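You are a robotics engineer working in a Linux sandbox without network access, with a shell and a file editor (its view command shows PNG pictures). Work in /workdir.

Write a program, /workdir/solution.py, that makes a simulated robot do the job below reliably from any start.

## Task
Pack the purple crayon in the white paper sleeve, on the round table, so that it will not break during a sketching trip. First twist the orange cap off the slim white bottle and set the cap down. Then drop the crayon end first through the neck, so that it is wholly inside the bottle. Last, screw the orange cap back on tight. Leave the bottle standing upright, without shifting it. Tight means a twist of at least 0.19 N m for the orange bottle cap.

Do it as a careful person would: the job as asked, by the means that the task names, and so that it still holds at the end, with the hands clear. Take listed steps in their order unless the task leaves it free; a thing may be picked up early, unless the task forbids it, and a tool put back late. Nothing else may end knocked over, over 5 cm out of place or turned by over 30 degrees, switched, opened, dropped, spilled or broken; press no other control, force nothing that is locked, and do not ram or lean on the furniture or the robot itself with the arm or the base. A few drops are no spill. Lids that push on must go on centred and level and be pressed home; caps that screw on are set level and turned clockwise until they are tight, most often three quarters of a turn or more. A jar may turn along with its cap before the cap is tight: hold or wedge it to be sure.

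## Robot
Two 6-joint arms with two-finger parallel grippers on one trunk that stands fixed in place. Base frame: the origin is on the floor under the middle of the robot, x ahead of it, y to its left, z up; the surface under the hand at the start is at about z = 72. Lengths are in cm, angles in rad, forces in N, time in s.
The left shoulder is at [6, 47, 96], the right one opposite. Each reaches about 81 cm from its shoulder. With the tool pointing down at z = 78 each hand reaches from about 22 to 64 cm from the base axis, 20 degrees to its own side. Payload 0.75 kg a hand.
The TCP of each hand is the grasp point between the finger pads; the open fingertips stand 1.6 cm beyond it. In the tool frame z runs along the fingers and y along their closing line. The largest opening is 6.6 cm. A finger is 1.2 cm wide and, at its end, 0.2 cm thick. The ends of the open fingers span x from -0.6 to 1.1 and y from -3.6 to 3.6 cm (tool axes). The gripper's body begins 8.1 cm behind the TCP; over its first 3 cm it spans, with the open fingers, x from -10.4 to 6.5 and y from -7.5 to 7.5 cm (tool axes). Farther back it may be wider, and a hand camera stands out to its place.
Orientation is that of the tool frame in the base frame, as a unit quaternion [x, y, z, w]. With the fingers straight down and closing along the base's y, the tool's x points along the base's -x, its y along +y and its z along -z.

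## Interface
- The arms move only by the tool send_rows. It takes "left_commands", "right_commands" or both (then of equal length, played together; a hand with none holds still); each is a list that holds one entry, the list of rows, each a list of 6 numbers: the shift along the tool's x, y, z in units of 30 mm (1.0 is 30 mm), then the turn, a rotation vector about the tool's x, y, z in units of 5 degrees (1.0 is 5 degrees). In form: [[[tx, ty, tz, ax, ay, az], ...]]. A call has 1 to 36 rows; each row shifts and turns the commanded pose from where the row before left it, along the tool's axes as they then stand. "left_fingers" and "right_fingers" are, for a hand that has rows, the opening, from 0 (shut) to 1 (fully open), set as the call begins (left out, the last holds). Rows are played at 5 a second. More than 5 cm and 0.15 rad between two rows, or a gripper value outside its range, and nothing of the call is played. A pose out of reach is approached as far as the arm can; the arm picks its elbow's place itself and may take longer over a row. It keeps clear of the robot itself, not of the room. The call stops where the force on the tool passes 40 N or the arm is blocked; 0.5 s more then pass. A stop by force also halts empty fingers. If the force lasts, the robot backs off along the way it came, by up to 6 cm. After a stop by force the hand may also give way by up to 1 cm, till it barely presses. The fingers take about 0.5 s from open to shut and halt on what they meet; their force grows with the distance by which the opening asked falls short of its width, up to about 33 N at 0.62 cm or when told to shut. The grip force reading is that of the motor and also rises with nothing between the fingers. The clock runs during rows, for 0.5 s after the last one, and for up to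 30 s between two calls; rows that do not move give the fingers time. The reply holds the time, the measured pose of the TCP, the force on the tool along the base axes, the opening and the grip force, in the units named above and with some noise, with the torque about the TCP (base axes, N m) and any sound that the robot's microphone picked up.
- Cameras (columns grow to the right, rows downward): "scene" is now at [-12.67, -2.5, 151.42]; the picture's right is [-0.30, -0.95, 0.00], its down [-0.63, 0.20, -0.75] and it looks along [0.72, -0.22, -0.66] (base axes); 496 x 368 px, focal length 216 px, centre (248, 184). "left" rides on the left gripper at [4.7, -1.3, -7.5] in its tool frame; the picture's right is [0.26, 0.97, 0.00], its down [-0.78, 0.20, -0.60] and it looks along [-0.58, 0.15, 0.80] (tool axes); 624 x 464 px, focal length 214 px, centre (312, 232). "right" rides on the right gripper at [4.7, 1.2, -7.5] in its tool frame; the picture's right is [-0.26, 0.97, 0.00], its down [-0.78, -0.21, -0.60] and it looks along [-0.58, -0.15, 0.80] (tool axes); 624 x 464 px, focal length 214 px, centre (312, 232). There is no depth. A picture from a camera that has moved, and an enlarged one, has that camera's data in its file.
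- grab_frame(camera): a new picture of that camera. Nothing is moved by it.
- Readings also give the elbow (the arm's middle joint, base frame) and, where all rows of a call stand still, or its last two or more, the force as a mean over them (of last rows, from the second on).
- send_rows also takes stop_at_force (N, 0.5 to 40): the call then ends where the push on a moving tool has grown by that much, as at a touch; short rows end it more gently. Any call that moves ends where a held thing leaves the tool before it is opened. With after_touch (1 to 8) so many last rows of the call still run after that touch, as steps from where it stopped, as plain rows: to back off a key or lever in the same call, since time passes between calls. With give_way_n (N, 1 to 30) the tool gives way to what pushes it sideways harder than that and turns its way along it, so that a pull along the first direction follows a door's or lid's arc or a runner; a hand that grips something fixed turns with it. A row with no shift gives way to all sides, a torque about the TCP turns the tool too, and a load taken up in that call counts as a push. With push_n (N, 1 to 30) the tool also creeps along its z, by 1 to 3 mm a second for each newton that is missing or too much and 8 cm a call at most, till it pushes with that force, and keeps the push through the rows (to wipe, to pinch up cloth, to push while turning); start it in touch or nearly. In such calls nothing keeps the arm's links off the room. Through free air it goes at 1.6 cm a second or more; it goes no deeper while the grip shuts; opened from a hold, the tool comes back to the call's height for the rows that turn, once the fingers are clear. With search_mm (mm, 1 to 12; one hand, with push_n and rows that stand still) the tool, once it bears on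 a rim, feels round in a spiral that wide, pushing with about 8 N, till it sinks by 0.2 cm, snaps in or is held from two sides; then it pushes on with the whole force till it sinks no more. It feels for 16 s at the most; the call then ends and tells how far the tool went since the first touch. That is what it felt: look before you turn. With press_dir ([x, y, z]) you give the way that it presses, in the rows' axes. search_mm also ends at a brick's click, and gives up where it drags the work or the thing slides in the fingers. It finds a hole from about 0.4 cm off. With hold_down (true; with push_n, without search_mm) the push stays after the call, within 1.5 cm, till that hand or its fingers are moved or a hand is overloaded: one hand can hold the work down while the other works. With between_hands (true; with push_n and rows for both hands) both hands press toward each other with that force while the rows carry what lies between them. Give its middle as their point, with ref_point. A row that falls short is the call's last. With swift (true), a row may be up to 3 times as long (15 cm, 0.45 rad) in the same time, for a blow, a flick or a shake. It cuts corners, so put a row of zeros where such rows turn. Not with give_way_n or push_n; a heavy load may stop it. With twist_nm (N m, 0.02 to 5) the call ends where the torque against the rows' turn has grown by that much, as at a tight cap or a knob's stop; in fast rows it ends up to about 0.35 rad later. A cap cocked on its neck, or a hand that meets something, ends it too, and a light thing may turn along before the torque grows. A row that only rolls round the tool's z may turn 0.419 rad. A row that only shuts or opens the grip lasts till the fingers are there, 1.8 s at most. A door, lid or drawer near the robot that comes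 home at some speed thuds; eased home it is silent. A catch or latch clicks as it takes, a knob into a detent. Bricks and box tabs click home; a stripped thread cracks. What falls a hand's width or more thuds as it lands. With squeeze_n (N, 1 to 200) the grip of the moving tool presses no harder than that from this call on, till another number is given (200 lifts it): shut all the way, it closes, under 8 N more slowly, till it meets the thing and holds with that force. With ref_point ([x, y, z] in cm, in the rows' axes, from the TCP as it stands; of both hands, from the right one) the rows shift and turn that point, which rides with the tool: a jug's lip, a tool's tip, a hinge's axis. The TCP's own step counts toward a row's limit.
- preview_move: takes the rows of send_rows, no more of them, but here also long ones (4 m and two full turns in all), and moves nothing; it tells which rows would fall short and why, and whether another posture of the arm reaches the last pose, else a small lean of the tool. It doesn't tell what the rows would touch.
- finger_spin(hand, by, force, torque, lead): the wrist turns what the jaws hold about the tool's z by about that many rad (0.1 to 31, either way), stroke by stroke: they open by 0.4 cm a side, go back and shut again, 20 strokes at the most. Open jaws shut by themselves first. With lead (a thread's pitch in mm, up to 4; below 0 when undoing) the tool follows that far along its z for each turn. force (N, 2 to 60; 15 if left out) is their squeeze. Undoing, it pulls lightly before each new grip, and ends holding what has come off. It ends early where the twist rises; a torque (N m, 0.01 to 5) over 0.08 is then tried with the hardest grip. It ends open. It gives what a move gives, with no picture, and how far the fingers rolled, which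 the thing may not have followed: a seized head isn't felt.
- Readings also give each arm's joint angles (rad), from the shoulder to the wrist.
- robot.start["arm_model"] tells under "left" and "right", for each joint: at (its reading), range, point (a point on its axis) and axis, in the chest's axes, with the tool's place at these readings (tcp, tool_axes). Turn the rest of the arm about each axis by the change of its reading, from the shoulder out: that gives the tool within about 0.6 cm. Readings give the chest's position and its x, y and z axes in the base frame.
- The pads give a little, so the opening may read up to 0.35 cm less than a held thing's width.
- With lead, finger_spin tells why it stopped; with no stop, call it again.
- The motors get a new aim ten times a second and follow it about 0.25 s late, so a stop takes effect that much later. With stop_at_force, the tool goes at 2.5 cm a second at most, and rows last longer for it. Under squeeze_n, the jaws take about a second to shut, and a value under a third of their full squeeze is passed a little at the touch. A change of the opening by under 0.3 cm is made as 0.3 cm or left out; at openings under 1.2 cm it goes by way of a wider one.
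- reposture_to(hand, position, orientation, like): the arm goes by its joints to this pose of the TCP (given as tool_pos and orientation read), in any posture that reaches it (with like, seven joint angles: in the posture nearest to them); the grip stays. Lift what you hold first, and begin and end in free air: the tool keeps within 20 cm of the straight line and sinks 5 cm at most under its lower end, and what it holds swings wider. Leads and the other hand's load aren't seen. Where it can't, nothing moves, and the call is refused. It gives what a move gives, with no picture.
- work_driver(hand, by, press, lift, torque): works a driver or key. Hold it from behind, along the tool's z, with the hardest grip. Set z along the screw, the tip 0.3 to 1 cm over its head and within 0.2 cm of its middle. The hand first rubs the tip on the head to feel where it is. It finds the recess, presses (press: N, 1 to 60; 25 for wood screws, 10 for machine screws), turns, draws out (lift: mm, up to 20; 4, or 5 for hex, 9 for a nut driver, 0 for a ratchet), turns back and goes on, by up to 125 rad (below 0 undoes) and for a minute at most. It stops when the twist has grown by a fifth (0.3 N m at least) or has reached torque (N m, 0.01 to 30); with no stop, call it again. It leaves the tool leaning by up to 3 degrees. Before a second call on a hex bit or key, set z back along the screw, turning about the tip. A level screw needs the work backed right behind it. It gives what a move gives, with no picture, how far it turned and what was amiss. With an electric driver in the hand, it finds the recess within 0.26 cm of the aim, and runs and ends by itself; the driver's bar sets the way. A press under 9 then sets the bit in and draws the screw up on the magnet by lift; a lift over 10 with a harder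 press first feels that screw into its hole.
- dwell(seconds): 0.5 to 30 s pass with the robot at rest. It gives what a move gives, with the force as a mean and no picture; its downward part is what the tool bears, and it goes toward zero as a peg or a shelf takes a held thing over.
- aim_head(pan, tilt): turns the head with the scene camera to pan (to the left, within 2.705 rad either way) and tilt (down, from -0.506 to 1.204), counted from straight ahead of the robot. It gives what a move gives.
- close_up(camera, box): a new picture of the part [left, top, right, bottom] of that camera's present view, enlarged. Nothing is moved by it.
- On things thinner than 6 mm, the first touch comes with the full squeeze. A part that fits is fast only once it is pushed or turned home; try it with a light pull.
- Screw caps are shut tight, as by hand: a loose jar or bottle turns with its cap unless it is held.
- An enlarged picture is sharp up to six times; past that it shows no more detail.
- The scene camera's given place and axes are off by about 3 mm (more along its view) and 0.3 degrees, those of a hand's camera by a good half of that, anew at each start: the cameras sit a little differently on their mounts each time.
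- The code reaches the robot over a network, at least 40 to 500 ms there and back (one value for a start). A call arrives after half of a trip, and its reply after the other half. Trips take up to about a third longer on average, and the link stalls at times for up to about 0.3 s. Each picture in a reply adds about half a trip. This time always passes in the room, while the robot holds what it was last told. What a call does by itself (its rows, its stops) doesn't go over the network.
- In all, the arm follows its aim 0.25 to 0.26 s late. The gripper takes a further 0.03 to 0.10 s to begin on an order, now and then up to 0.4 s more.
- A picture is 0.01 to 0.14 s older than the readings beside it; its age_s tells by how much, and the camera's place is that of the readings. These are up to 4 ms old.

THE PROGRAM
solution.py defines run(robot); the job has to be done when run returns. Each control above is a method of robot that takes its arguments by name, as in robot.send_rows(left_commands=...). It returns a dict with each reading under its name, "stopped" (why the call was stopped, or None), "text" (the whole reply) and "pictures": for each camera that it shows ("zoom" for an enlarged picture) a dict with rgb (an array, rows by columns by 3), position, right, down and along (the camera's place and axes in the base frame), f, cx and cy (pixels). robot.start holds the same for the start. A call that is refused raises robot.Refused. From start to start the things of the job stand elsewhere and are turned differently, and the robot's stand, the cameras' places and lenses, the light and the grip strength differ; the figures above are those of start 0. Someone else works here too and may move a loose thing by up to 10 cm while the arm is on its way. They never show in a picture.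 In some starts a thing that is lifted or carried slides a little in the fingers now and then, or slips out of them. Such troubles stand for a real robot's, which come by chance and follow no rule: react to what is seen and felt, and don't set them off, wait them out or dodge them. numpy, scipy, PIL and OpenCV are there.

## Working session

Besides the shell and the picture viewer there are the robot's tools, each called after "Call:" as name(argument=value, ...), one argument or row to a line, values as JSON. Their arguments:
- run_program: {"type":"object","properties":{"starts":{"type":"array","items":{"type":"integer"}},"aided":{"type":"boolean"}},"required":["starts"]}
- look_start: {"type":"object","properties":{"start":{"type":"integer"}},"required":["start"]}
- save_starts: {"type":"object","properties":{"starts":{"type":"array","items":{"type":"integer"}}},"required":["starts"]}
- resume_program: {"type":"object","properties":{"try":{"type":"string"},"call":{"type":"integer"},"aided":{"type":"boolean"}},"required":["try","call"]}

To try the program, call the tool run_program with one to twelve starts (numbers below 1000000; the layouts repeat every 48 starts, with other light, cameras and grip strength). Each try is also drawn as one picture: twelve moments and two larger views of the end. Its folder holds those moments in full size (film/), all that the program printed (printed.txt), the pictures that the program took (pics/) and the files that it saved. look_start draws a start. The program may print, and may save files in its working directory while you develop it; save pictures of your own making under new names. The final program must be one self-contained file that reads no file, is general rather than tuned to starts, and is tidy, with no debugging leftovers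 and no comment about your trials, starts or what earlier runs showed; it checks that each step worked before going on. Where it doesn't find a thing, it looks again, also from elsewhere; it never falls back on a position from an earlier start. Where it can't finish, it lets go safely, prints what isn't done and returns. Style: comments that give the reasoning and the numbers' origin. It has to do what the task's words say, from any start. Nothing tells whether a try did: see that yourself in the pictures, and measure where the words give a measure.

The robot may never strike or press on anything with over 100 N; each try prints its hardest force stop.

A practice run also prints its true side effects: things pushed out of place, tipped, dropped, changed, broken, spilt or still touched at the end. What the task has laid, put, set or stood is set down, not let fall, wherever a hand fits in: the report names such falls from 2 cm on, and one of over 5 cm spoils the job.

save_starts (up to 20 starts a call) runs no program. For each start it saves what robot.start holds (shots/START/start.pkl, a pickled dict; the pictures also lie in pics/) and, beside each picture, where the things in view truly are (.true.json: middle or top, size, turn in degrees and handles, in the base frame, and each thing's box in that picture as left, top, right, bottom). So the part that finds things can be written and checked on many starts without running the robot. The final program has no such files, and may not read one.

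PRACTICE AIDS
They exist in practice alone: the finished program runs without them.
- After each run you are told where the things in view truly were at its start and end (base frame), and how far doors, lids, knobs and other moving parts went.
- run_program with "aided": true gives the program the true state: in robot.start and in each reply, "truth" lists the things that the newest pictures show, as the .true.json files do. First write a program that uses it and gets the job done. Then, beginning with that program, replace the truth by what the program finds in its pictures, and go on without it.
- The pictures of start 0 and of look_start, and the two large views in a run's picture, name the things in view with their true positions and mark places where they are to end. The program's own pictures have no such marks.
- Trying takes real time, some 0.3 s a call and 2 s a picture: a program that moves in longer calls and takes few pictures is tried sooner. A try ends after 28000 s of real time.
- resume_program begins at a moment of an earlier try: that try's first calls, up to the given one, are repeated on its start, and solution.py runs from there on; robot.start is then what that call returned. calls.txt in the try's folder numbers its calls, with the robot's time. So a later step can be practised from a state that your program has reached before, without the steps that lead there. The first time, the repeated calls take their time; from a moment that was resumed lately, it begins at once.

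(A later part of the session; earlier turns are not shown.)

```bash
cd /workdir && cat src/c_arm.py src/d_room.py
```

```text
TIP = 1.6
STILL = [0.0] * 6
HOME = np.array([0, 0, 2, 0, 1.4, 0])


def block(x, y, z):
    return list(product(*[np.linspace(low, high, int((high - low) / 2.6) + 2) for low, high in (x, y, z)]))


HULL = np.array(block((-2.6, 2.6), (-7.5, 7.5), (-11.5, -7.5)) + block((-10.4, 6.5), (-2.3, 2.3), (-13, -8))
                + block((-3, 3), (-3, 3), (-24, -13))
                + [(x * (0.85 + 0.3 * d), y * (3.5 + 0.3 * d), TIP - d)
                   for x in (-1, 0, 1) for y in (-1, 1) for d in (0, 2.3, 4.6, 7)])


class Trouble(Exception):
    """A step has not worked."""


class Link:
    """The robot's calls; keeps the newest readings."""

    def __init__(self, robot):
        self.robot = robot
        self.now = dict(robot.start)

    def __call__(self, name, **arguments):
        try:
            reply = getattr(self.robot, name)(**arguments)
        except self.robot.Refused as refusal:
            raise Trouble(f"{name} was refused: {refusal}") from None
        self.now.update({key: value for key, value in reply.items() if value is not None})
        return reply


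def about_z(a):
    return np.array([[np.cos(a), -np.sin(a), 0], [np.sin(a), np.cos(a), 0], [0, 0, 1]])


def about_y(a):
    return np.array([[np.cos(a), 0, np.sin(a)], [0, 1, 0], [-np.sin(a), 0, np.cos(a)]])


class Chain:
    """An arm's geometry: waist, shoulder, elbow and a wrist whose three axes meet."""

    LIVE = [0, 1, 3, 4, 5, 6]   # the third of the seven listed joints does not move

    def __init__(self, model, chest):
        points = np.array(model["point"] + [model["tcp"]]) + chest
        self.shoulder = points[1]
        self.upper, self.fore, self.nose = norm(np.diff(points[[1, 3, 5, 7]], axis=0), axis=1)
        self.kink = np.arccos((points[3, 2] - points[1, 2]) / self.upper) - model["at"][1]
        mirror = np.sign(model["axis"][0][2])
        self.signs = np.array([mirror, 1, 1, mirror, 1, mirror])
        self.limits = np.sort(np.array(model["range"])[self.LIVE].T * self.signs, axis=0)

    def forward(self, q):
        waist = about_z(q[0])
        forearm = waist @ about_y(q[1] + q[2])
        axes = forearm @ about_z(q[3]) @ about_y(q[4]) @ about_z(q[5])
        elbow = self.shoulder + self.upper * waist @ about_y(q[1] + self.kink)[:, 2]
        return elbow + self.fore * forearm[:, 2] + self.nose * axes[:, 2], axes

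    def slack(self, place, axes):
        """How much farther from the shoulder the wrist could be."""
        return self.upper + self.fore - norm(place - self.nose * axes[:, 2] - self.shoulder)

    def inverse(self, place, axes):
        """Both wrist postures with the elbow up; none if the pose is out of reach."""
        wrist = place - self.nose * axes[:, 2] - self.shoulder
        span = norm(wrist)
        if not 5 < span < self.upper + self.fore - 0.05:
            return []
        spread = (self.upper ** 2 - self.fore ** 2) / span
        up, down = np.arccos((span + spread) / 2 / self.upper), np.arccos((span - spread) / 2 / self.fore)
        yaw, lean = np.arctan2(wrist[1], wrist[0]), np.arccos(wrist[2] / span)
        rest = (about_z(yaw) @ about_y(lean + down)).T @ axes
        return [np.array([yaw, lean - up - self.kink, up + down + self.kink,
                          np.arctan2(s * rest[1, 2], s * rest[0, 2]), s * np.arccos(np.clip(rest[2, 2], -1, 1)),
                          np.arctan2(s * rest[2, 1], -s * rest[2, 0])]) for s in (1, -1)]


class Arm:
    """One arm. Poses are true ones, as far as the camera has shown; joint angles are read ones."""

    def __init__(self, link, hand):
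        self.link, self.hand = link, hand
        self.chain = Chain(link.now["arm_model"][hand], link.now["chest position"])
        self.shoulder = self.chain.shoulder
        self.errors = np.zeros(12)   # joint zeros; shift and turn of the camera on its mount
        self.sightings = []
        self.droop = np.zeros(6)
        self.load = []               # points on what it carries, in the tool's axes
        self.rest = None             # the pose in which what it carries would rest on the table
        self.aim = self.chain.forward(self.joints)
        self.picture = link.now["pictures"][hand]
        place, axes = self.aim
        lens = View(self.picture)
        self.lens = axes.T @ (lens.eye - place), lens.axes @ axes

    def read(self, name):
        return self.link.now[f"{self.hand}_{name}"]

    @property
    def joints(self):
        """The encoders' steps of 1.5 mrad, refined with the finer reading of the tool's place."""
        q = np.array(self.read("joint angles"))[Chain.LIVE] * self.chain.signs
        place = self.chain.forward(q)[0]
        jac = np.column_stack([(self.chain.forward(q + d)[0] - place) / 1e-4 for d in 1e-4 * np.eye(6)])
        return q + np.linalg.solve(jac.T @ jac + 200 * np.eye(6), jac.T @ (self.read("tool_pos") - place))

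    def forward(self, q):
        return self.chain.forward(q + self.errors[:6])

    @property
    def pose(self):
        return self.forward(self.joints)

    def postures(self, place, axes, margin=0.0):
        found = [(q - self.errors[:6] + np.pi) % (2 * np.pi) - np.pi for q in self.chain.inverse(place, axes)]
        low, high = self.chain.limits
        return [q for q in found if np.all((q >= low + margin) & (q <= high - margin))]

    def nearest(self, place, axes, like, margin=0.0):
        return min(self.postures(place, axes, margin), key=lambda q: norm(q - like), default=None)

    def hull(self, place, axes):
        return place + np.vstack([HULL, *self.load]) @ axes.T

    def outward(self, place):
        return unit((place - self.shoulder) * [1, 1, 0])

    def pitched(self, place, pitch):
        """Tool axes pointing away from the shoulder and down by pitch degrees, the camera below."""
        out, a = self.outward(place), np.radians(pitch)
        return frame(out * np.cos(a) - UP * np.sin(a), -out * np.sin(a) - UP * np.cos(a))

    def over(self, place, axis, roll):
        """Tool axes pointing down along that axis, with the last joint at this angle."""
        q = self.nearest(place, bend(UP, axis) @ self.pitched(place, 90), HOME)
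        if q is None:
            raise Trouble(f"the {self.hand} arm cannot reach down at {np.round(place, 1)}")
        return self.forward(np.append(q[:5], roll))[1]

    # --- the hand's camera

    def hides(self, view, points):
        """Which points the fingers cover: wedges that grow by 0.3 cm a cm from tips 1.7 cm wide."""
        place, axes = self.pose
        sight = points[:, None] + np.linspace(0, 1, 120)[:, None] * (view.eye - points)[:, None]
        x, y, z = np.moveaxis((sight - place) @ axes, -1, 0)
        wedge, out = 0.3 * (TIP - z), np.abs(y) - self.read("grip_width") / 2
        return np.any((z < TIP + 0.1) & (np.abs(x - 0.25) < 1.0 + wedge) & (out > -0.1) & (out < 0.5 + wedge), 1)

    def camera(self, q, eye, axes, errors):
        """The true place and axes of the camera from those that are given at these joints."""
        (read, read_axes), (true, true_axes) = self.chain.forward(q), self.chain.forward(q + errors[:6])
        return (true + true_axes @ (read_axes.T @ (eye - read) + errors[6:9]),
                axes @ read_axes @ (true_axes @ turn(errors[9:])).T)

    def correct(self, view, q=None):
        view.given = getattr(view, "given", None) or (self.joints if q is None else q, view.eye, view.axes)
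        view.eye, view.axes = self.camera(*view.given, self.errors)
        return view

    def view_at(self, q):
        view = View(self.picture)
        place, axes = self.chain.forward(q)
        view.eye, view.axes = place + axes @ self.lens[0], self.lens[1] @ axes.T
        return self.correct(view, q)

    def look(self, points, margin=0.08):
        return self.correct(close_up(self.link, self.hand, self.view_at(self.joints), points, margin))

    def learn(self, view, seen, foot):
        """Add a sighting of the upright bottle at a known place, and fit the errors to all sightings."""
        # beyond the picture's own doubt, play in the gears leaves about 1 mm and 0.2 degrees
        doubt = seen.doubt + np.diag(np.square([0.1, 0.1, 0.1, 0.0035, 0.0035]))
        self.sightings.append((view.given, view.axes @ (seen.base - view.eye), view.axes @ seen.axis, foot,
                               square_to(seen.axis), np.linalg.cholesky(np.linalg.inv(doubt)).T))
        # joint zeros are off by degrees, the camera by 2 mm and 0.2 degrees
        usual = np.array([0.02, 0.025, 0.025, 0.05, 0.05, 0.05] + [0.2] * 3 + [0.004] * 3)

        def misses(scaled):
            out = [scaled]
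            for given, base, axis, place, across, weight in self.sightings:
                eye, axes = self.camera(*given, scaled * usual)
                out.append(weight @ np.append(eye + base @ axes - place, across @ (axis @ axes - UP)))
            return np.concatenate(out)

        best = least_squares(misses, self.errors / usual, loss="soft_l1", f_scale=2.0)
        self.errors = best.x * usual
        return np.abs(best.fun[-5:]).max()

    # --- motion

    def band(self, q):
        """How far the command must lie from a joint before it slides: the middle and half width.

        The middle is the sag under the links' weight, the half width the friction (rad, measured
        by turning each joint back and forth).
        """
        upper, fore = np.sin(q[1] + self.chain.kink), np.sin(q[1] + q[2])
        nose = self.chain.forward(q)[1][:, 2] @ about_z(q[0])[:, 0]
        sag = np.array([0, 0.021 * upper + 0.0075 * fore, 0.0066 * fore + 0.0014 * nose, 0, 0.0044 * nose, 0])
        return self.droop - sag, np.array([0.003, 0.019, 0.006, 0.003, 0.004, 0.004])

    def rows_to(self, poses):
        """Rows that lead the command through these read poses, within the limits of a row."""
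        rows = []
        for place, axes in poses:
            start, start_axes = self.aim
            spin = rotvec(start_axes.T @ axes)
            count = int(max(norm(place - start) / 4.5, norm(spin) / 0.14)) + 1
            for i in range(count):
                shift = (start_axes @ turn(spin * i / count)).T @ (place - start) / count
                rows.append([float(v) for v in np.append(shift / 3.0, np.degrees(spin / count) / 5.0)])
            self.aim = place, axes
        return rows

    def send(self, rows, fingers=None, **options):
        if fingers is not None:
            options[f"{self.hand}_fingers"] = float(np.clip(fingers / OPEN, 0, 1))
        for i in range(0, len(rows), 36):
            stopped = self.link("send_rows", **{f"{self.hand}_commands": [rows[i:i + 36]]}, **options)["stopped"]
            if stopped:
                self.halt(stopped)

    def halt(self, why):
        self.aim = self.chain.forward(self.joints)   # a stop sets the command to the measured pose
        raise Trouble(f"the {self.hand} arm was stopped: {why}")

    def open(self, width=OPEN):
        self.send([STILL] * 2, fingers=width)

    def grip(self, squeeze, width):
        """Shut the fingers on a thing of that width; the pads give by up to 0.35 cm."""
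        self.send([STILL] * 6, fingers=0, squeeze_n=squeeze)
        self.check_grip(width)

    def check_grip(self, width):
        if not 0.7 * width - 0.1 < self.read("grip_width") < width + 0.25:
            raise Trouble(f"the {self.hand} fingers read {self.read('grip_width')} cm on a thing of {width} cm")

    def nudge(self, shift):
        """Move the command alone, as for a light lasting push."""
        self.send(self.rows_to([(self.aim[0] + shift, self.aim[1])]))

    def roll(self, by, rate, rise=0.0):
        """Turn the last joint alone, by rate rad a row at most."""
        count = int(abs(by) / rate) + 1
        place, axes = self.aim
        self.aim = place - rise * axes[:, 2], axes @ about_z(by)
        row = [0.0, 0.0, float(-rise / count / 3.0), 0.0, 0.0, float(np.degrees(by / count) / 5.0)]
        self.send([row] * count + [STILL] * 2)

    def line(self, place, axes=None, step=2.0, free=True):
        """Go straight. The command leads each joint by its friction, and then goes back to neutral."""
        path = [self.joints]
        start, start_axes = self.forward(path[0])
        spin = rotvec(start_axes.T @ axes) if axes is not None else np.zeros(3)
        count = int(max(norm(place - start) / step, norm(spin) / 0.1)) + 1
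        for share in np.arange(1, count + 1) / count:
            path.append(self.nearest(start + share * (place - start), start_axes @ turn(share * spin), path[-1]))
            if path[-1] is None or np.abs(path[-1] - path[-2]).max() > 0.6:
                raise Trouble(f"the {self.hand} arm has no straight way to {np.round(place, 1)}")
        aims, way = [], np.zeros(6)
        for before, q in zip(path, path[1:]):
            way = np.clip(way + (q - before) / 0.003, -1, 1)
            middle, half = self.band(q)
            aims += [before + middle + way * half] * (not aims) + [q + middle + way * half]
        self.send(self.rows_to([self.chain.forward(q) for q in aims + [aims[-1], path[-1] + middle]]))
        self.link.note('edge', self.hand, path[0], path[-1], way, self.joints, free, self.droop.copy())  # dbg
        if free:
            self.droop += 0.4 * np.clip(path[-1] - self.joints, -0.015, 0.015)

    def sink(self, place, axes):
        """Go down toward that pose, and tell whether something bears the tool before it is there."""
        self.line(place, axes, step=0.4, free=False)
        print('    sink', (self.pose[0] - place).round(2), self.read('contact_force'))  # dbg
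        return self.pose[0][2] - place[2] + self.read("contact_force")[2] / 40 > 0.7

    def lower(self, place, axes):
        """Go down to where something stops the tool at about that place."""
        if not any(self.sink(place - depth * UP, axes) for depth in (0.4, 0.8, 1.2, 1.6, 2.0)):
            raise Trouble(f"nothing bears the {self.hand} tool at {np.round(place, 1)}")

    def settle(self, place, axes, within=0.15, tries=4, step=2.0):
        """Go straight, and again till the tool is there; its height scatters three times as much."""
        for _ in range(tries):
            self.line(place, axes, step)
            here, here_axes = self.pose
            miss = norm((here - place) * [1, 1, 0.35])
            print('    settle', self.hand, (here - place).round(2), np.degrees(rotvec(here_axes @ axes.T)).round(2))  # dbg
            if miss < within and norm(rotvec(here_axes.T @ axes)) < 0.1 * within:
                break
        return miss

    def swing(self, goal):
        """Go by the joints. Long swings may be refused; shorter pieces of them are not."""
        start, stride, left = self.joints, 1.5, True
        while left:
            left = int(np.abs(goal - start)[:5].max() / stride)
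            q = start + (goal - start) / (left + 1)
            place, axes = self.chain.forward(q + self.band(q)[0])
            try:
                stopped = self.link("reposture_to", hand=self.hand, position=[float(v) for v in place],
                                    orientation=[float(v) for v in Rotation.from_matrix(axes).as_quat()],
                                    like=[float(v) for v in np.insert(q * self.chain.signs, 2, 0.0)])["stopped"]
            except Trouble:
                print('   refused', start.round(2), q.round(2))  # dbg
                stride, left = np.abs(q - start)[:5].max() * 0.6, True
                if stride < 0.1:
                    raise
                continue
            start, self.aim = q, (place, axes)
            if stopped:
                self.halt(stopped)


def close_up(link, camera, whole, points, margin):
    """An enlarged picture that holds these points, with a margin (rad) round them."""
    uv = whole.pixel(points)
    low, high = uv.min(0) - margin * whole.f, uv.max(0) + margin * whole.f
    half = whole.size * np.clip(np.max((high - low) / whole.size), 1 / 6, 1) / 2
    middle = np.clip((low + high) / 2, half, whole.size - half)
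    box = [int(round(v)) for v in np.append(middle - half, middle + half)]
    return View(link("close_up", camera=camera, box=box)["pictures"]["zoom"])


class Scene:
    """The head's camera."""

    MIDDLE = np.array([46.0, 0.0, TABLE])   # of the stretch of table that the arms reach

    def __init__(self, link):
        self.link = link
        self.whole = View(link.now["pictures"]["scene"])
        self.covered = self.things = self.bare = np.zeros(self.whole.size[::-1], np.float32)
        self.centre = self.MIDDLE

    def zoom(self, points, margin=0.02):
        return close_up(self.link, "scene", self.whole, np.asarray(points), margin)

    def views(self):
        """Enlarged pictures of the table: its middle first, then the parts round it."""
        for shift in [(0, 0), (0, -35), (0, 35), (20, 0)]:
            yield self.zoom([self.MIDDLE + (shift[0] + x, shift[1] + y, z)
                             for x in (-22, 22) for y in (-34, 34) for z in (0, 8)], 0)

    def find_near(self, parts, place, radius=11):
        return locate(self.zoom([place + 4 * UP]), parts, place, radius)

    def find(self, parts, last=None):
        """Look where the thing was last, then over the whole table."""
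        seen = None if last is None else self.find_near(parts, last)
        if seen:
            return seen
        for view in self.views():
            for base, axis in search(view, parts, self.MIDDLE, 50, 3):
                seen = self.find_near(parts, base + (parts is CRAYON) * axis * CRAYON_LENGTH / 2, 7)
                if seen:
                    return seen
        return None

    def survey(self):
        """Sort the picture into bare cloth, things on it, and what lies beyond the table."""
        self.whole = View(self.link("grab_frame", camera="scene")["pictures"]["scene"])
        rgb = cv2.GaussianBlur(self.whole.rgb, (0, 0), 0.8)
        cloth = np.uint8(pale(rgb) < np.interp(rgb[..., 1], (170, 245), (0.84, 1.02)))   # sunlit cloth burns out
        _, labels, _, centres = cv2.connectedComponentsWithStats(cv2.morphologyEx(cloth, cv2.MORPH_OPEN, np.ones((3, 3))))
        table = 1 + np.bincount(labels[self.whole.size[1] // 3:].ravel())[1:].argmax()
        top = cv2.fillConvexPoly(0 * cloth, cv2.convexHull(cv2.findNonZero(np.uint8(labels == table))), 1)
        self.covered, self.things = np.float32(1 - cloth), np.float32(cv2.erode(top, np.ones((29, 29))) > cloth)
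        self.bare = cv2.distanceTransform(top & cloth, cv2.DIST_L2, 5)
        self.centre = self.whole.meet(self.whole.eye + self.whole.ray(centres[table]), TABLE * UP)

    def room_at(self, places):
        """How far (cm) the cloth is bare round these places on the table."""
        uv = self.whole.pixel(places)
        return self.whole.sample(uv[:, None], self.bare)[:, 0] / self.whole.scale(self.MIDDLE) * self.whole.holds(uv)

    def crowded(self, points):
        """How many of these points may lie in a thing: it is seen both there and on the table below."""
        below = points * [1, 1, 0] + TABLE * UP
        return (self.whole.sample(self.whole.pixel(points), self.covered)
                @ self.whole.sample(self.whole.pixel(below), self.things))
```

```bash
cd /workdir && sed -n 1,330p src/e_job.py
```

```text
Grasp = namedtuple("Grasp", "cost arm place axes hull tilt end")

STROKE = 2.8
PITCH = 0.3
CAP_GRIP = 1.9
ON_CAP = CAP_SEAT + CAP_GRIP
HOLD_HEIGHT, HOLD_PITCH = 9.3, 8


def spread(points, foot):
    """The least distance from these points to the bottle that stands there."""
    return np.hypot(np.maximum(norm(points[:, :2] - foot[:2], axis=1) - 1.55, 0),
                    np.maximum(points[:, 2] - TABLE - 16, 0)).min()


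def span(arm, places):
    return norm(places[..., :2] - arm.shoulder[:2], axis=-1)


class Job:
    def __init__(self, robot):
        self.link = Link(robot)
        self.scene = Scene(self.link)
        self.arms = [Arm(self.link, "left"), Arm(self.link, "right")]
        self.shape = CAPPED
        self.foot = self.home = None
        self.touched = False
        self.crayon = self.cap = None
        self.packed = False

    # --- getting about

    def other(self, arm):
        return self.arms[arm is self.arms[0]]

    def clearance(self, arm, place, axes):
        """The hand's distance from the table, the bottle and the other hand."""
        points, other = arm.hull(place, axes), self.other(arm)
        return min(points[:, 2].min() - TABLE, np.inf if self.foot is None else spread(points, self.foot),
                   cdist(points[::2], other.hull(*other.pose)[::2]).min() - 1)

    def travel(self, arm, goal):
        """Swing to these joints, by way of raised and drawn-in poses where the hand would pass too near."""
        def raised(q, lift):
            place, axes = arm.forward(q)
            higher = arm.nearest(place + lift * (UP - 0.6 * arm.outward(place)), axes, q, 0.05)
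            return [higher] if lift and place[2] < TABLE + 30 and higher is not None else []

        def room(stops):
            return min(self.clearance(arm, *arm.forward(q)) for a, b in zip(stops, stops[1:]) for q in np.linspace(a, b, 25))

        start = arm.joints
        ways = [[start, *raised(start, first), *raised(goal, last), goal]
                for first, last in sorted(product((0, 6, 12, 18), repeat=2), key=sum)]
        needed = min(4, *[0.8 * self.clearance(arm, *arm.forward(q)) for q in (start, goal)])
        stops = next((way for way in ways if room(way) >= needed), None) or max(ways, key=room)
        if room(stops) < min(needed, 1.5):
            raise Trouble(f"the {arm.hand} arm has no free way")
        print('  travel', arm.hand, goal.round(2), 'stops', len(stops), round(room(stops), 1))  # dbg
        for q in stops[1:]:
            arm.swing(q)

    def go(self, arm, place, axes, like=None):
        q = arm.nearest(place, axes, arm.joints if like is None else like)
        if q is None:
            raise Trouble(f"the {arm.hand} arm cannot reach {np.round(place, 1)}")
        self.travel(arm, q)

    def park(self, arm):
        """Put down what the hand has, back away from it and go out of the head camera's sight."""
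        if arm.rest and arm.read("grip_width") > 0.3:
            if arm.load and spread(arm.hull(*arm.pose), self.foot) < 2:
                arm.line(arm.pose[0] + 5 * UP, step=0.7, free=False)
            self.set_down(arm)
        arm.rest, arm.load = None, []
        if arm.read("grip_width") < OPEN - 0.3:
            arm.open()
        place, axes = arm.pose
        if place[2] < TABLE + 20:
            arm.line(place + 8 * (UP if axes[2, 2] < -0.7 else -axes[:, 2]))
        side = np.array([24, np.sign(arm.shoulder[1]) * 38, 104])
        if norm(place - side) > 6:
            self.go(arm, side, arm.pitched(side, 90), HOME)

    def clear(self):
        upper, lower = sorted(self.arms, key=lambda arm: arm.pose[1][2, 2])   # the steeper hand is the upper one
        try:
            self.park(upper)
        finally:
            self.park(lower)

    def set_down(self, arm):
        place, axes = arm.rest
        if arm.pose[0][2] > place[2] + 5:
            self.go(arm, place + 5 * UP, axes)
        arm.line(place + UP, axes)
        arm.lower(place, axes)
        arm.line(arm.pose[0], free=False)
        arm.rest = None
        arm.open()

    # --- finding things

    def find_bottle(self):
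        """Find the bottle anew, with the cap or without; tell how far it is from where it was."""
        seen = None
        if self.foot is not None:
            view = self.scene.zoom([self.foot + 6 * UP])
            for shape in (CAPPED, UNCAPPED):
                seen = locate(view, shape, self.foot, 11 if shape is CAPPED else 3)
                if seen:
                    break
        if not seen:
            shape = self.shape
            seen = self.scene.find(shape, self.foot)
        if not seen:
            raise Trouble("the bottle is not to be seen standing on the table")
        moved = np.zeros(3) if self.foot is None else seen.base - self.foot
        if self.home is None:
            self.home = seen.base
        elif not self.touched and norm(moved) > 1:
            self.home = self.home + moved   # someone else has put it there, so there it belongs
        self.shape, self.foot, self.touched = shape, seen.base, False
        return norm(moved)

    def viewpoint(self, arm, target, back, side, height, roll, leeway=40):
        """Joints that aim the hand's camera at the target from that place, or by the leeway farther back."""
        out = arm.outward(target)
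        for back in np.arange(back, back + leeway, 1.5):
            eye = target - back * out + side * np.cross(UP, out) + height * UP
            axes = frame(target - eye, -out - UP) @ about_z(roll) @ about_y(0.3)
            place = eye - axes @ arm.lens[0]
            q = arm.nearest(place, axes, HOME, 0.1)
            if q is not None and arm.chain.slack(place, axes) > 3.5 and self.clearance(arm, place, axes) > 4:
                return q
        return None

    def sight(self, arm):
        """Let the arm learn from a look at the bottle."""
        new = len(arm.sightings) < 2
        view = arm.look(rings(self.foot, UP, [(0, 1.5), (16, 1.5)], 8), 0.16 if new else 0.08)
        seen = fit(view, *snap(view, self.foot, UP, self.shape, 0.16 if new else 0.1, hidden=arm.hides),
                   self.shape, hidden=arm.hides)
        miss = None  # dbg
        if seen and seen.share.min() > 0.4 and seen.share.mean() > 0.6:
            miss = arm.learn(view, seen, self.foot)
        print('  sight', arm.hand, seen and ((seen.base + 10 * seen.axis - self.foot - 10 * UP).round(2), np.degrees(seen.axis[:2]).round(1), seen.share.round(2)), miss and round(miss, 1), np.degrees(arm.errors[:6]).round(1), arm.errors[6:9].round(2))  # dbg

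    def calibrate(self, arm):
        """Look at the bottle from several sides till the arm's joint zeros are known."""
        for _ in range(3):
            if len(arm.sightings) >= 4:
                return
            for view in [(10, 0, 23, 0), (12, 10, 22, 0), (6, 0, 22, 1.5), (6, 0, 22, -1.5), (12, -10, 22, 0),
                         (20, 0, 15, 0)]:
                q = self.viewpoint(arm, self.foot + 8 * UP, *view)
                if q is not None:
                    self.travel(arm, q)
                    self.sight(arm)
            self.park(arm)
            if self.find_bottle() > 0.4:
                arm.sightings, arm.errors = [], np.zeros(12)
        if len(arm.sightings) < 4:
            raise Trouble(f"the {arm.hand} camera does not make out the bottle")

    def find(self, parts, last, name):
        """Find a thing on the table with the head's camera, else from above with those of the hands."""
        seen = self.scene.find(parts, last)
        behind = self.foot + 7 * unit((self.foot - self.scene.whole.eye) * [1, 1, 0])
        for arm, roll in product(sorted(self.arms, key=lambda arm: span(arm, behind)), (1.5, -1.5)):
            if seen:
                return seen
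            self.calibrate(arm)
            q = self.viewpoint(arm, behind, 5, 0, 35, roll)
            if q is not None:
                self.travel(arm, q)
                seen = locate(arm.look([behind], 0.5), parts, behind, 25, hidden=arm.hides)
                self.park(arm)
        if not seen:
            raise Trouble(f"the {name} is not to be seen")
        return seen

    # --- the bottle

    def hold(self, arm, pitch):
        """Take the bottle's body from the side."""
        self.calibrate(arm)
        for _ in range(3):
            place = self.foot + HOLD_HEIGHT * UP
            axes = arm.pitched(place, pitch)
            self.go(arm, place - 9 * axes[:, 2], axes, 0 * HOME)
            if self.find_bottle() < 0.8:
                break
        else:
            raise Trouble("the bottle does not stay in its place")
        arm.settle(place - 4 * axes[:, 2], axes, 0.3, 2)
        arm.line(place, axes, 1.0)
        arm.grip(30, 3.0)
        self.touched = True
        arm.nudge(-0.4 * UP)
        state(arm, 'hold'); tr(self.link, 1)  # dbg

    def carry(self, goal):
        """Move the bottle just clear of the table."""
        arm = min(self.arms, key=lambda arm: max(span(arm, self.foot), span(arm, goal)))

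        def bent(pitch):
            """How far the wrist keeps from straight, where it could not steer, and from its stop."""
            ends = [arm.nearest(p, arm.pitched(p, pitch), 0 * HOME, 0.15) for foot in (self.foot, goal)
                    for p in (foot + HOLD_HEIGHT * UP, foot + (HOLD_HEIGHT + 3) * UP - 8 * arm.outward(foot))]
            return min(-1 if q is None else min(-q[4], 0.6) for q in ends)

        pitch = max((25, 15, 35, 5, 45), key=bent)
        self.hold(arm, pitch)
        arm.rest = place, axes = arm.pose
        way = goal - self.foot
        for _ in range(3):
            arm.line(place + 1.5 * UP, step=0.7, free=False)
            place, axes = place + way, bend(arm.outward(place), arm.outward(place + way)) @ axes
            arm.line(place + 1.5 * UP, axes, 1.0, free=False)
            arm.check_grip(3.0)
            arm.rest, self.foot = (place, axes), goal
            arm.lower(place, axes)
            seen = self.scene.find_near(self.shape, goal, 3)
            state(arm, 'carried'); tr(self.link)  # dbg
            if not seen or norm(seen.base - goal) < (0.3 if goal is self.home else 1.0):
                break
            (place, axes), way = arm.pose, goal - seen.base
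        arm.line(arm.pose[0], free=False)
        arm.rest = None
        self.park(arm)
        self.find_bottle()

    def grasps(self, crayon):
        """The ways in which a hand can take the crayon so that it can then hold it upright."""
        middle = crayon.base + crayon.axis * CRAYON_LENGTH / 2
        for arm, end, tilt, lean, offset in product(self.arms, (1, -1), (30, 22, 14, 6), (0, 5, -5, 10, -10), (1, 0, 2)):
            lead, a = end * crayon.axis, np.radians(tilt)
            axes = turn(lead * np.radians(lean)) @ frame(lead * np.sin(a) - UP * np.cos(a), lead)
            place = middle - offset * lead - (TIP + 0.6 * np.tan(a) - CRAYON_RADIUS / np.cos(a)) * axes[:, 2]
            low = arm.nearest(place, axes, HOME, 0.1)
            high = None if low is None else arm.nearest(place + 8 * UP, axes, low, 0.07)
            if high is not None and min(abs(low[4]), abs(high[4])) > 0.3 and np.abs(high - low).max() < 0.9 \
                    and arm.chain.slack(place - UP, axes) > 0.7:
                cost = abs(lean) / 5 + abs(tilt - 24) / 16 + abs(offset - 1) / 2 + (end < 0) / 3
                points = arm.hull(place, axes)
                yield Grasp(cost + self.scene.crowded(points) / 4, arm, place, axes, points, tilt, end)

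    def roles(self, foot):
        """The nearer hand turns the cap, the other holds the bottle."""
        return sorted(self.arms, key=lambda arm: span(arm, foot))

    def workable(self, foot, grasps, spare):
        """Whether both hands reach a bottle there and one can get at the crayon, with that much (cm) to spare."""
        turner, holder = self.roles(foot)
        top = foot + (ON_CAP + 2.6) * UP
        side = foot + HOLD_HEIGHT * UP + (0.3 + spare) * holder.outward(foot)
        return (turner.chain.slack(top, turner.pitched(top, 90)) > 1.5 + spare
                and holder.postures(side, holder.pitched(side, HOLD_PITCH))
                and (self.cap is None or norm(foot - self.cap) > 8 + 4 * spare
                     and spread(np.linspace(self.foot, foot, 20), self.cap) > min(3, spread(self.foot[None], self.cap) - 0.1))
                and (self.packed or any(spread(grasp.hull, foot) > 2.2 + spare for grasp in grasps)))

    def prepare(self):
        """Clear the hands, find the things and see that the bottle stands where it can be worked on."""
        self.clear()
        self.find_bottle()
        for _ in range(3):
            self.scene.survey()
            self.cap = self.find(LOOSE_CAP, self.cap, "cap").base if self.shape is UNCAPPED else None
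            grasps = []
            if not self.packed:
                self.crayon = self.find(CRAYON, self.crayon and self.crayon.base, "crayon")
                grasps = sorted(self.grasps(self.crayon), key=lambda grasp: grasp.cost)
            if not self.workable(self.foot, grasps, 0):
                places = np.insert(self.foot[:2] + np.mgrid[-25:25, -25:25].reshape(2, -1).T, 2, TABLE, axis=1)
                far = norm(places - self.foot, axis=1)
                free = self.scene.room_at(places) > np.minimum(4, far - 3.5)
                goal = next((p for p in places[free][np.argsort(far[free])] if self.workable(p, grasps, 1.5)), None)
                if goal is None:
                    break
                self.carry(goal)
            elif all(len(arm.sightings) >= 4 for arm in self.arms):
                return grasps
            for arm in self.roles(self.foot):
                self.calibrate(arm)
        raise Trouble("the bottle is not where both hands reach it")

    # --- the cap

    def see(self, arm, parts, base, axis, reach=0.6, hidden=None):
        """Measure a thing with the hand's camera near where it should be."""
        view = arm.look(np.vstack([rings(base, axis, profile, 8) for profile, _ in parts]))
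        seen = fit(view, base, axis, parts, reach, hidden=hidden or arm.hides)
        print('  see', len(parts), seen and ((seen.base - base).round(2), np.degrees(seen.axis - axis).round(1), seen.share.round(2)))  # dbg
        if not seen or seen.share[0] < 0.4:
            raise Trouble(f"the {arm.hand} camera does not find the thing where it should be")
        return seen

    def grip_cap(self, arm, roll):
        """Take the cap on the held bottle from above, with the wrist's axis on that of the bottle."""
        base, axis = self.foot, UP
        place = base + (ON_CAP + 5.5) * UP - 2.5 * arm.outward(base)
        self.go(arm, place, arm.over(place, UP, roll), HOME)
        for height in (ON_CAP + 1, ON_CAP):
            base, axis = self.see(arm, CAPPED, base, axis, 1.0 if height > ON_CAP else 0.4)[:2]
            place = base + height * axis
            arm.settle(place, arm.over(place, axis, roll), 0.15 if height == ON_CAP else 0.4)
        arm.grip(30, 3.1)
        state(arm, 'cap'); tr(self.link)  # dbg
        return base, axis

    def beside(self, points, holder=None):
        """How far these points are from the bottle, and from that hand once it holds the bottle."""
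        if holder is None:
            return spread(points, self.foot)
        held = self.foot + HOLD_HEIGHT * UP
        return min(spread(points, self.foot), cdist(points, holder.hull(held, holder.pitched(held, HOLD_PITCH))).min() - 1)

    def cap_spot(self, turner, holder):
        """A pose in which the turner sets the cap on bare cloth, toward the table's middle."""
        places = np.insert(self.foot[:2] + np.mgrid[-24:25:1.5, -24:25:1.5].reshape(2, -1).T, 2, TABLE, axis=1)
        cost = 0.15 * norm(places - self.scene.centre, axis=1) + 0.1 * norm(places - self.foot, axis=1)
        cost -= np.minimum(self.scene.room_at(places), 7) + 10 * (span(turner, places) < 54)
        if not self.packed:
            middle = self.crayon.base + self.crayon.axis * CRAYON_LENGTH / 2
            cost -= 0.5 * np.minimum(norm(places - middle, axis=1), 18)
        for place in places[np.argsort(cost)] + CAP_GRIP * UP:
```

```bash
cd /workdir && sed -n 331,640p src/e_job.py; cat dev/harness.py dev/full.py mk.sh dev/brief.sh dev/show.py dev/vis.py
```

```text
            if 30 < span(turner, place) < 54 and norm(place - self.foot) > 12:
                axes = turner.over(place, UP, -STROKE)
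                points = turner.hull(place, axes)
                if self.beside(points, holder) > 5 and self.scene.crowded(points) < 4:
                    return place, axes
        raise Trouble("there is no bare place for the cap")

    def regrip(self, arm, roll):
        """Let go of the cap, turn the wrist to this angle and take the cap again."""
        arm.open(4.5)
        arm.roll(roll - arm.joints[5], 0.4)
        arm.grip(30, 3.1)

    def uncap(self):
        self.prepare()
        if self.shape is UNCAPPED:
            return
        turner, holder = self.roles(self.foot)
        spot = self.cap_spot(turner, holder)
        self.hold(holder, HOLD_PITCH)
        base, axis = self.grip_cap(turner, STROKE)
        turner.nudge(-axis)
        for _ in range(3):
            turner.roll(-0.2, 0.07)
        turner.nudge(axis)
        state(turner, 'broke'); tr(self.link, 1)  # dbg
        turner.roll(0.6 - 2 * STROKE, 0.25, rise=0.8 * PITCH)
        self.regrip(turner, 0)
        turner.roll(-STROKE, 0.25, rise=0.4 * PITCH)
        state(turner, 'undone'); tr(self.link, 1)  # dbg
        place, axes = turner.pose
        turner.line(place + 1.2 * axis, axes, 0.4, free=False)
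        state(turner, 'lifted'); state(holder); tr(self.link, 1)  # dbg
        turner.rest, turner.load = spot, [np.array([0, 0, CAP_GRIP])]
        turner.line(place + 2.6 * axis, axes, 0.7, free=False)
        turner.line(place + 6 * axis - 3 * turner.outward(place), axes, free=False)
        turner.check_grip(3.1)
        self.set_down(turner)
        self.cap = spot[0] - CAP_GRIP * UP
        self.clear()
        self.find_bottle()
        tr(self.link)  # dbg
        if self.shape is not UNCAPPED:
            raise Trouble("the cap is still on the bottle")

    def pick_cap(self, arm, roll):
        base = self.cap
        self.go(arm, base + 8 * UP, arm.over(base + 8 * UP, UP, roll), HOME)
        for height in (3.0, CAP_GRIP):
            seen = locate(arm.look([base], 0.35), LOOSE_CAP, base, 3, 0.4, arm.hides)
            if not seen or norm(seen.base - self.cap) > 2:
                raise Trouble("the cap is not where it was")
            base = seen.base
            arm.settle(base + height * UP, arm.over(base + height * UP, UP, roll), 0.15 if height < 3 else 0.4)
        arm.grip(30, 3.1)
        state(arm, 'cap picked'); tr(self.link, 1)  # dbg
        arm.rest = place, axes = arm.pose
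        arm.load = [axes.T @ (base - place)]
        arm.line(place + 6 * UP, free=False)

    def fetch_cap(self, turner, holder):
        """Hold the bottle and pick up the cap; where it has come to lie badly for that, move it first."""
        def room(arm, roll, holder=None):
            place = self.cap + CAP_GRIP * UP
            try:
                points = np.vstack([arm.hull(p, arm.over(p, UP, roll)) for p in (place, place + 6 * UP)])
            except Trouble:
                return -np.inf
            return min(self.beside(points, holder), 5) - self.scene.crowded(points) / 8

        if room(turner, -STROKE, holder) < 2.5:
            spot = self.cap_spot(turner, holder)
            roll = max(np.linspace(-STROKE, STROKE, 15), key=lambda roll: room(turner, roll))
            self.pick_cap(turner, roll)
            turner.rest, self.cap = spot, spot[0] - CAP_GRIP * UP
            self.park(turner)
        self.hold(holder, HOLD_PITCH)
        self.pick_cap(turner, -STROKE)

    def seat_cap(self, arm):
        """Set the held cap over the neck, with the hand's camera on both."""
        place = self.foot + (RIM + 3.5 + CAP_GRIP) * UP - 2 * arm.outward(self.foot)
        self.go(arm, place, arm.over(place, UP, -STROKE))
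        base, axis, misses = self.foot, UP, 0

        def hidden(view, points):
            sight = points[:, None] + np.linspace(0, 1, 120)[:, None] * (view.eye - points)[:, None] - cap.base
            height = sight @ cap.axis
            inside = (np.abs(height - 1.2) < 1.3) & (np.sum(sight ** 2, -1) - height ** 2 < 1.65 ** 2)
            return inside.any(1) | arm.hides(view, points)

        for _ in range(12):
            arm.check_grip(3.1)
            place, axes = arm.pose
            rim = place + axes @ arm.load[0]
            view = arm.look(np.vstack([rings(base, axis, [(0, 1.5)], 8), rings(rim, UP, CAP, 8)]))
            cap = fit(view, rim, -axes[:, 2], LOOSE_CAP, 0.6, (0.3, 0.3, 0.02 + 0.02 * misses), arm.hides)
            body = cap and fit(view, base, axis, UNCAPPED, 0.6, (0.5, 0.2, 0.03), hidden)
            if not body or cap.share[0] < 0.4 or body.share[0] < 0.4:
                raise Trouble("the camera does not show cap and bottle")
            arm.load, (base, axis) = [axes.T @ (cap.base - place)], body[:2]
            height = (cap.base - base) @ axis
            # after a miss, try a little nearer to the shoulder or farther off, where the camera judges worst
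            aim = base + (0, 0, -0.15, 0.15)[misses] * arm.outward(base)
            off = cap.base - aim - height * axis
            print('  seat', misses, arm.load[0].round(2), np.degrees((axes.T @ cap.axis)[:2]).round(1), 'off', off.round(2), round(height, 2), base.round(2), np.degrees(axis[:2]).round(1), cap.share.round(2), body.share.round(2)); tr(self.link)  # dbg
            axes = arm.over(base + (RIM + CAP_GRIP) * axis, axis, -STROKE)
            start = aim - axes @ arm.load[0]
            if norm(off) > 0.15 or height > RIM + 1.2:
                arm.settle(start + (RIM + 0.6) * axis, axes, 0.12, 2, 1.0)
                continue
            for height in (RIM - 0.3, RIM - 0.8, CAP_SEAT + 0.2, CAP_SEAT - 0.3):
                if arm.sink(start + height * axis, axes):
                    break
            sunk = (arm.pose[0] - start) @ axis
            state(arm, 'seated %.2f' % sunk); tr(self.link, 1)  # dbg
            if sunk < RIM - 0.9:
                arm.rest, arm.load = None, []
                return
            arm.line(start + (RIM + 0.6) * axis, axes, 0.7, free=False)
            misses += 1
            if misses == 4:
                break
        raise Trouble("the cap does not go over the neck")

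    def tighten(self, arm):
        """Turn the cap clockwise; tell after how many rad it was tight, or None if it never was."""
        turned, twists = 0.0, [0.0]
        while twists[-1] < 0.38 and np.sum(np.array(twists) > 0.28) < 5:
            if turned > 9:
                return None
            if arm.joints[5] > STROKE - 0.2:
                self.regrip(arm, -STROKE)
            step = 0.3 if twists[-1] < 0.15 else 0.08
            arm.roll(step, 0.1, rise=-step * PITCH / 2 / np.pi)
            turned += step
            twists.append(arm.read("moment")[2])
            print('   turn %.2f twist %.2f z %.2f' % (turned, twists[-1], arm.pose[0][2]), arm.read('contact_force'))  # dbg
        tr(self.link, 1)  # dbg
        arm.roll(-0.05, 0.1)
        return turned

    def recap(self):
        self.prepare()
        turner, holder = self.roles(self.foot)
        fresh = self.shape is UNCAPPED
        if fresh:
            self.fetch_cap(turner, holder)
            self.seat_cap(turner)
        else:
            self.hold(holder, HOLD_PITCH)
            self.grip_cap(turner, -STROKE)
        turned = self.tighten(turner)
        if turned is None or fresh and turned < 3.3:
            self.uncap()
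            raise Trouble("the cap has not run down its thread")
        self.clear()
        self.find_bottle()
        tr(self.link)  # dbg
        if self.shape is not CAPPED:
            raise Trouble("the cap is not on the bottle")

    def put_back(self):
        self.clear()
        self.find_bottle()
        if norm(self.foot - self.home) > 0.6:
            self.carry(self.home)
        tr(self.link)  # dbg
        if norm(self.foot - self.home) > 0.6:
            raise Trouble("the bottle is not yet in its place")

    # --- the crayon

    def pick_crayon(self, grasp):
        arm, crayon, place, axes = grasp.arm, self.crayon, grasp.place, grasp.axes
        self.go(arm, place + 8 * UP, axes, HOME)
        for height in (3.0, 1.0):
            middle = crayon.base + crayon.axis * CRAYON_LENGTH / 2
            view = arm.look([crayon.base, crayon.base + crayon.axis * CRAYON_LENGTH], 0.15)
            seen = locate(view, CRAYON, middle, 6, 0.4, arm.hides)
            if not seen or norm(seen.base - crayon.base) > 2 or angle(seen.axis, crayon.axis) > 8:
                raise Trouble("the crayon is not where it was")
            spin = bend(crayon.axis, seen.axis)
            crayon, place, axes = seen, seen.base + spin @ (place - crayon.base), spin @ axes
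            if height == 1.0:
                arm.open(2.4)
            arm.settle(place + height * UP, axes, 0.3)
        arm.lower(place, axes)
        arm.grip(10, 2 * CRAYON_RADIUS)
        state(arm, 'crayon'); tr(self.link, 1)  # dbg
        arm.rest = place, axes = arm.pose
        arm.load = [axes.T @ (crayon.base + s * crayon.axis - place) * [1, 0, 1] for s in (0, CRAYON_LENGTH)]
        arm.line(place + 8 * UP, step=1.0, free=False)

    def watch(self, watcher, arm):
        """Let the other hand see from the side how the crayon hangs over the bottle; gives its ends."""
        arm.check_grip(2 * CRAYON_RADIUS)
        place, axes = arm.pose
        ends, mouth = place + arm.load @ axes.T, self.foot + RIM * UP
        view = watcher.look([*ends, mouth - 6 * UP], 0.1)
        bottle = fit(view, self.foot, UP, UNCAPPED, 0.8, (0.3, 0.3, 0.015), watcher.hides)
        shift = bottle and mouth - bottle.base - RIM * bottle.axis
        print('  watch', bottle and (shift.round(2), bottle.share.round(2)))  # dbg
        if not bottle or bottle.share.mean() < 0.4 or norm(shift) > 1.2:
            raise Trouble("the bottle is not where it was")
        view.eye = view.eye + shift   # the crayon is measured from the mouth
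        ends = locate_held(view, ends, place, axes[:, 1], lambda view, points:
                           arm.hides(view, points) | watcher.hides(view, points) | (points[:, 2] < mouth[2] + 0.3))
        if ends is None:
            raise Trouble("the crayon is not to be seen in the fingers")
        print('  in hand', np.round(arm.load, 2).tolist(), '->', ((ends - place) @ axes).round(2).tolist(), 'mid', (ends.mean(0) - mouth).round(2)); tr(self.link)  # dbg
        arm.load = list((ends - place) @ axes)
        return ends

    def upright(self, arm, grasp, yaw, goal):
        """The tool's pose that has the crayon hang straight down with its lower end at the goal."""
        upper, lower = arm.load[::grasp.end]
        axes = about_z(np.radians(yaw)) @ arm.pitched(goal, grasp.tilt)
        axes = bend(axes @ (lower - upper), -UP) @ axes
        return goal - axes @ lower, axes

    def pack(self):
        self.prepare(); self.look_in()  # dbg
        grasps = [grasp for grasp in self.prepare() if spread(grasp.hull, self.foot) > 2.2]
        grasp = min(grasps, key=lambda grasp: grasp.cost - 0.5 * min(spread(grasp.hull, self.foot), 5))
        arm = grasp.arm
        print('grasp', arm.hand, grasp.cost, grasp.tilt, grasp.end, spread(grasp.hull, self.foot))  # dbg
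        self.pick_crayon(grasp)
        mouth, watcher = self.foot + RIM * UP, self.other(arm)

        def steers(yaw):
            poses = [self.upright(arm, grasp, yaw, mouth + height * UP) for height in (4, -3)]
            joints = [arm.nearest(*pose, 0 * HOME, 0.1) for pose in poses]
            return min(-1 if q is None else min(abs(q[4]), 0.35, q[2] - 0.3) for q in joints)

        yaw = max((0, 15, -15, 25, -25), key=steers)
        self.go(arm, *self.upright(arm, grasp, yaw, mouth + 4 * UP), 0 * HOME)
        places = (self.viewpoint(watcher, mouth + 3 * UP, back, 0, height, 0)
                  for back, height in ((20, 14), (16, 18), (12, 22), (8, 26)))
        q = next((q for q in places if q is not None), None)
        if q is None:
            raise Trouble(f"the {watcher.hand} camera has no place to look from")
        self.travel(watcher, q)
        self.watch(watcher, arm)
        for _ in range(5):
            arm.settle(*self.upright(arm, grasp, yaw, mouth + 1.3 * UP))
            upper, lower = self.watch(watcher, arm)[::grasp.end]
            if norm((lower - mouth)[:2]) > 0.3:
                continue
            self.touched = True
            depth = min(3, (lower - arm.pose[0]) @ unit(lower - upper) - TIP - 1.2)
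            arm.line(*self.upright(arm, grasp, yaw, mouth - depth * UP), 0.7)
            upper, lower = self.watch(watcher, arm)[::grasp.end]
            if lower[2] < mouth[2] - 0.8 and norm((lower - mouth)[:2]) < 1:
                break
            arm.line(arm.pose[0] + (depth + 2) * UP, step=0.7, free=False)
        else:
            raise Trouble("the crayon does not go into the neck")
        arm.rest = None
        arm.open(3)
        self.packed = True
        self.clear()
        self.find_bottle()
        if not self.look_in() and self.scene.find(CRAYON):
            self.packed = False
            raise Trouble("the crayon has fallen beside the bottle")

    def look_in(self):
        """Look straight down the neck; with the camera on the far side, the arm need not stretch."""
        arm, mouth = self.roles(self.foot)[0], self.foot + RIM * UP
        for roll in (2.6, -2.6, 1.5):
            q = self.viewpoint(arm, mouth, 0, 0, 16, roll, 1)
            if q is not None:
                self.travel(arm, q)
                arm.settle(*arm.forward(q), 0.3, 2)
                view = arm.look([mouth], 0.05)
                self.park(arm)
                return crayon_inside(view, self.foot)
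        return False


def attempt(step, tries=5):
    for _ in range(tries):
        try:
            step()
            return True
        except Trouble as trouble:
            print(f"{step.__name__}: {trouble}")
    return False


def run(robot):
    job = Job(robot)
    left = [(job.uncap, "take the cap off"), (job.pack, "drop the crayon in"), (job.recap, "screw the cap on tight")]
    while left and attempt(left[0][0]):
        print('== done', left[0][1])  # dbg
        left.pop(0)
    if job.home is not None and not attempt(job.put_back):
        left.append((job.put_back, "leave the bottle standing in its place"))
    if not attempt(job.clear):
        left.append((job.clear, "take the hands away"))
    print("Not done: " + "; ".join(name for _, name in left) if left else "The crayon is packed and the cap is tight.")


import pickle as _pk, time as _tm
np.set_printoptions(suppress=True, precision=2, linewidth=200)
class Rec:
    def __init__(s, robot):
        s._r = robot; s.start = robot.start; s.Refused = robot.Refused; s.log = [('start','',{},dict(robot.start))]; s.notes = []
    def __getattr__(s, name):
        f = getattr(s._r, name)
        def g(**k):
            r = f(**k)
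            s.log.append((name, '', k, {a: (b if a != 'pictures' else {c: dict(d) for c, d in b.items()}) for a, b in r.items()}))
            extra = [l for l in r['text'].split('\n') if not l.startswith(('left_', 'right_', 'chest', 'head', 'time', 'stops so')) and 'joints allow' not in l and 'of its own' not in l and name!='grab_frame']
            if extra or r.get('stopped'): print('  #%d %s' % (len(s.log) - 1, name), r.get('stopped'), extra)
            return r
        return g
    def save(s):
        _pk.dump(s.log, open('log.pkl', 'wb')); _pk.dump(s.notes, open('notes.pkl', 'wb'))
def _note(s, *a): s.robot.notes.append((len(s.robot.log) - 1,) + a)
Link.note = _note
def truth(r): return {x['name']: x for x in r['truth']}
def state(arm, tag=''):
    print('#%d' % (len(arm.link.robot.log) - 1), tag, arm.hand, 't', arm.link.now['time_s'], 'pos', arm.pose[0], 'F', arm.read('contact_force'), 'M', arm.read('moment'), 'w', arm.read('grip_width'), arm.read('grip_force'), 'q', arm.read('joint angles'))
def restore(robot, run, n):
    log = _pk.load(open('/workdir/runs/%s/log.pkl' % run, 'rb'))[:n + 1]
    now = robot.start; robot.start = log[0][3]; robot.log = log
    link = Link(robot); arms = {h: Arm(link, h) for h in ('left', 'right')}
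    for name, _, k, r in log[1:]:
        link.now.update({a: b for a, b in r.items() if b is not None})
        if name == 'reposture_to': arms[k['hand']].aim = np.array(k['position']), Rotation.from_quat(k['orientation']).as_matrix()
        if name == 'send_rows':
            for h, a in arms.items():
                for row in k.get(h + '_commands', [[]])[0]:
                    p, R = a.aim; a.aim = p + R @ np.array(row[:3]) * 3, R @ turn(np.radians(np.array(row[3:]) * 5))
    link.now.update({a: b for a, b in now.items() if b is not None})
    return link, arms['left'], arms['right']
def tr(link, fresh=0):
    if 'truth' not in link.now: return
    if fresh: link('grab_frame', camera='scene')
    T = truth(link.now)
    print('   truth', [(k[:6], T[k]['centre'], T[k]['yaw'], T[k]['tilt']) for k in ('empty varnish bottle', 'orange bottle cap', 'crayon') if k in T])
import builtins as _bi
_dbg = open('dbg.txt', 'w') if __name__ != 'builtins' else None
def print(*a, **k):
    _bi.print(*[str(x).replace('array', '').replace('np.float64', '') for x in a], **k, file=_dbg, flush=True)

_run = run
def run(robot):
    robot=Rec(robot)
    try: _run(robot)
    finally: robot.save()
cat src/a_head.py src/b_vision.py src/c_arm.py src/d_room.py src/e_job.py dev/harness.py dev/$1.py > solution.py; python -m py_compile solution.py
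#!/bin/sh
grep -v "locate\|  sight\|travel\|  settle\|   turn\|  lower" runs/$1/dbg.txt | cut -c1-${2:-200}
"""show.py run cols call call ... : pictures of those calls"""
import sys; sys.path.insert(0,'/workdir/dev')
from vis import *
ims=[];cache={}
for a in sys.argv[2:]:
    if '_' in a: run=a; log=pickle.load(open(f'/workdir/runs/{run}/log.pkl','rb')); continue
    for c,p in log[int(a)][3]['pictures'].items():
        im=np.ascontiguousarray(p['rgb'][:,:,::-1]); cv2.putText(im,f'{run} {a}',(3,14),0,0.5,(0,255,255),1); ims.append(im)
mont(ims,int(sys.argv[1]),w=468,h=348)
import sys,pickle,numpy as np,cv2
sys.path.insert(0,'/workdir')
from mont import mont
np.set_printoptions(suppress=True,precision=3,linewidth=200)
def load(*names):
    g={}
    exec(compile(''.join(open(f'/workdir/src/{n}.py').read() for n in names),'src','exec'),g); return g
def draw(view,r,txt=''):
    im=np.ascontiguousarray(view.rgb[:,:,::-1].astype(np.uint8))
    if r is not None:
        uv,n,off,w,good=r.dbg[:5]
        for u,nn,o,ww,g in zip(uv,n,off,w,good):
            cv2.circle(im,tuple(((u+(nn*o if g else 0))*16).astype(int)),16,(0,255,0) if g else (0,0,255),-1,cv2.LINE_AA,4)
    cv2.putText(im,txt,(3,14),0,0.5,(0,255,255),1)
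    return im
def pics(run):
    return [(tag,c,p,r) for name,tag,k,r in pickle.load(open(f'/workdir/runs/{run}/log.pkl','rb')) for c,p in r.get('pictures',{}).items()]

class R0:
    Refused=RuntimeError
def replay(run,g):
    log=pickle.load(open(f'/workdir/runs/{run}/log.pkl','rb'))
    rb=R0(); rb.start=log[0][3]; link=g['Link'](rb); arms={h:g['Arm'](link,h) for h in ('left','right')}
    def it():
        for i,(name,_,k,r) in enumerate(log[1:],1):
            link.now.update({a:c for a,c in r.items() if c is not None})
            yield i,name,k,r
    return link,arms,{t['name']:t for t in rb.start.get('truth',[])},it()
```

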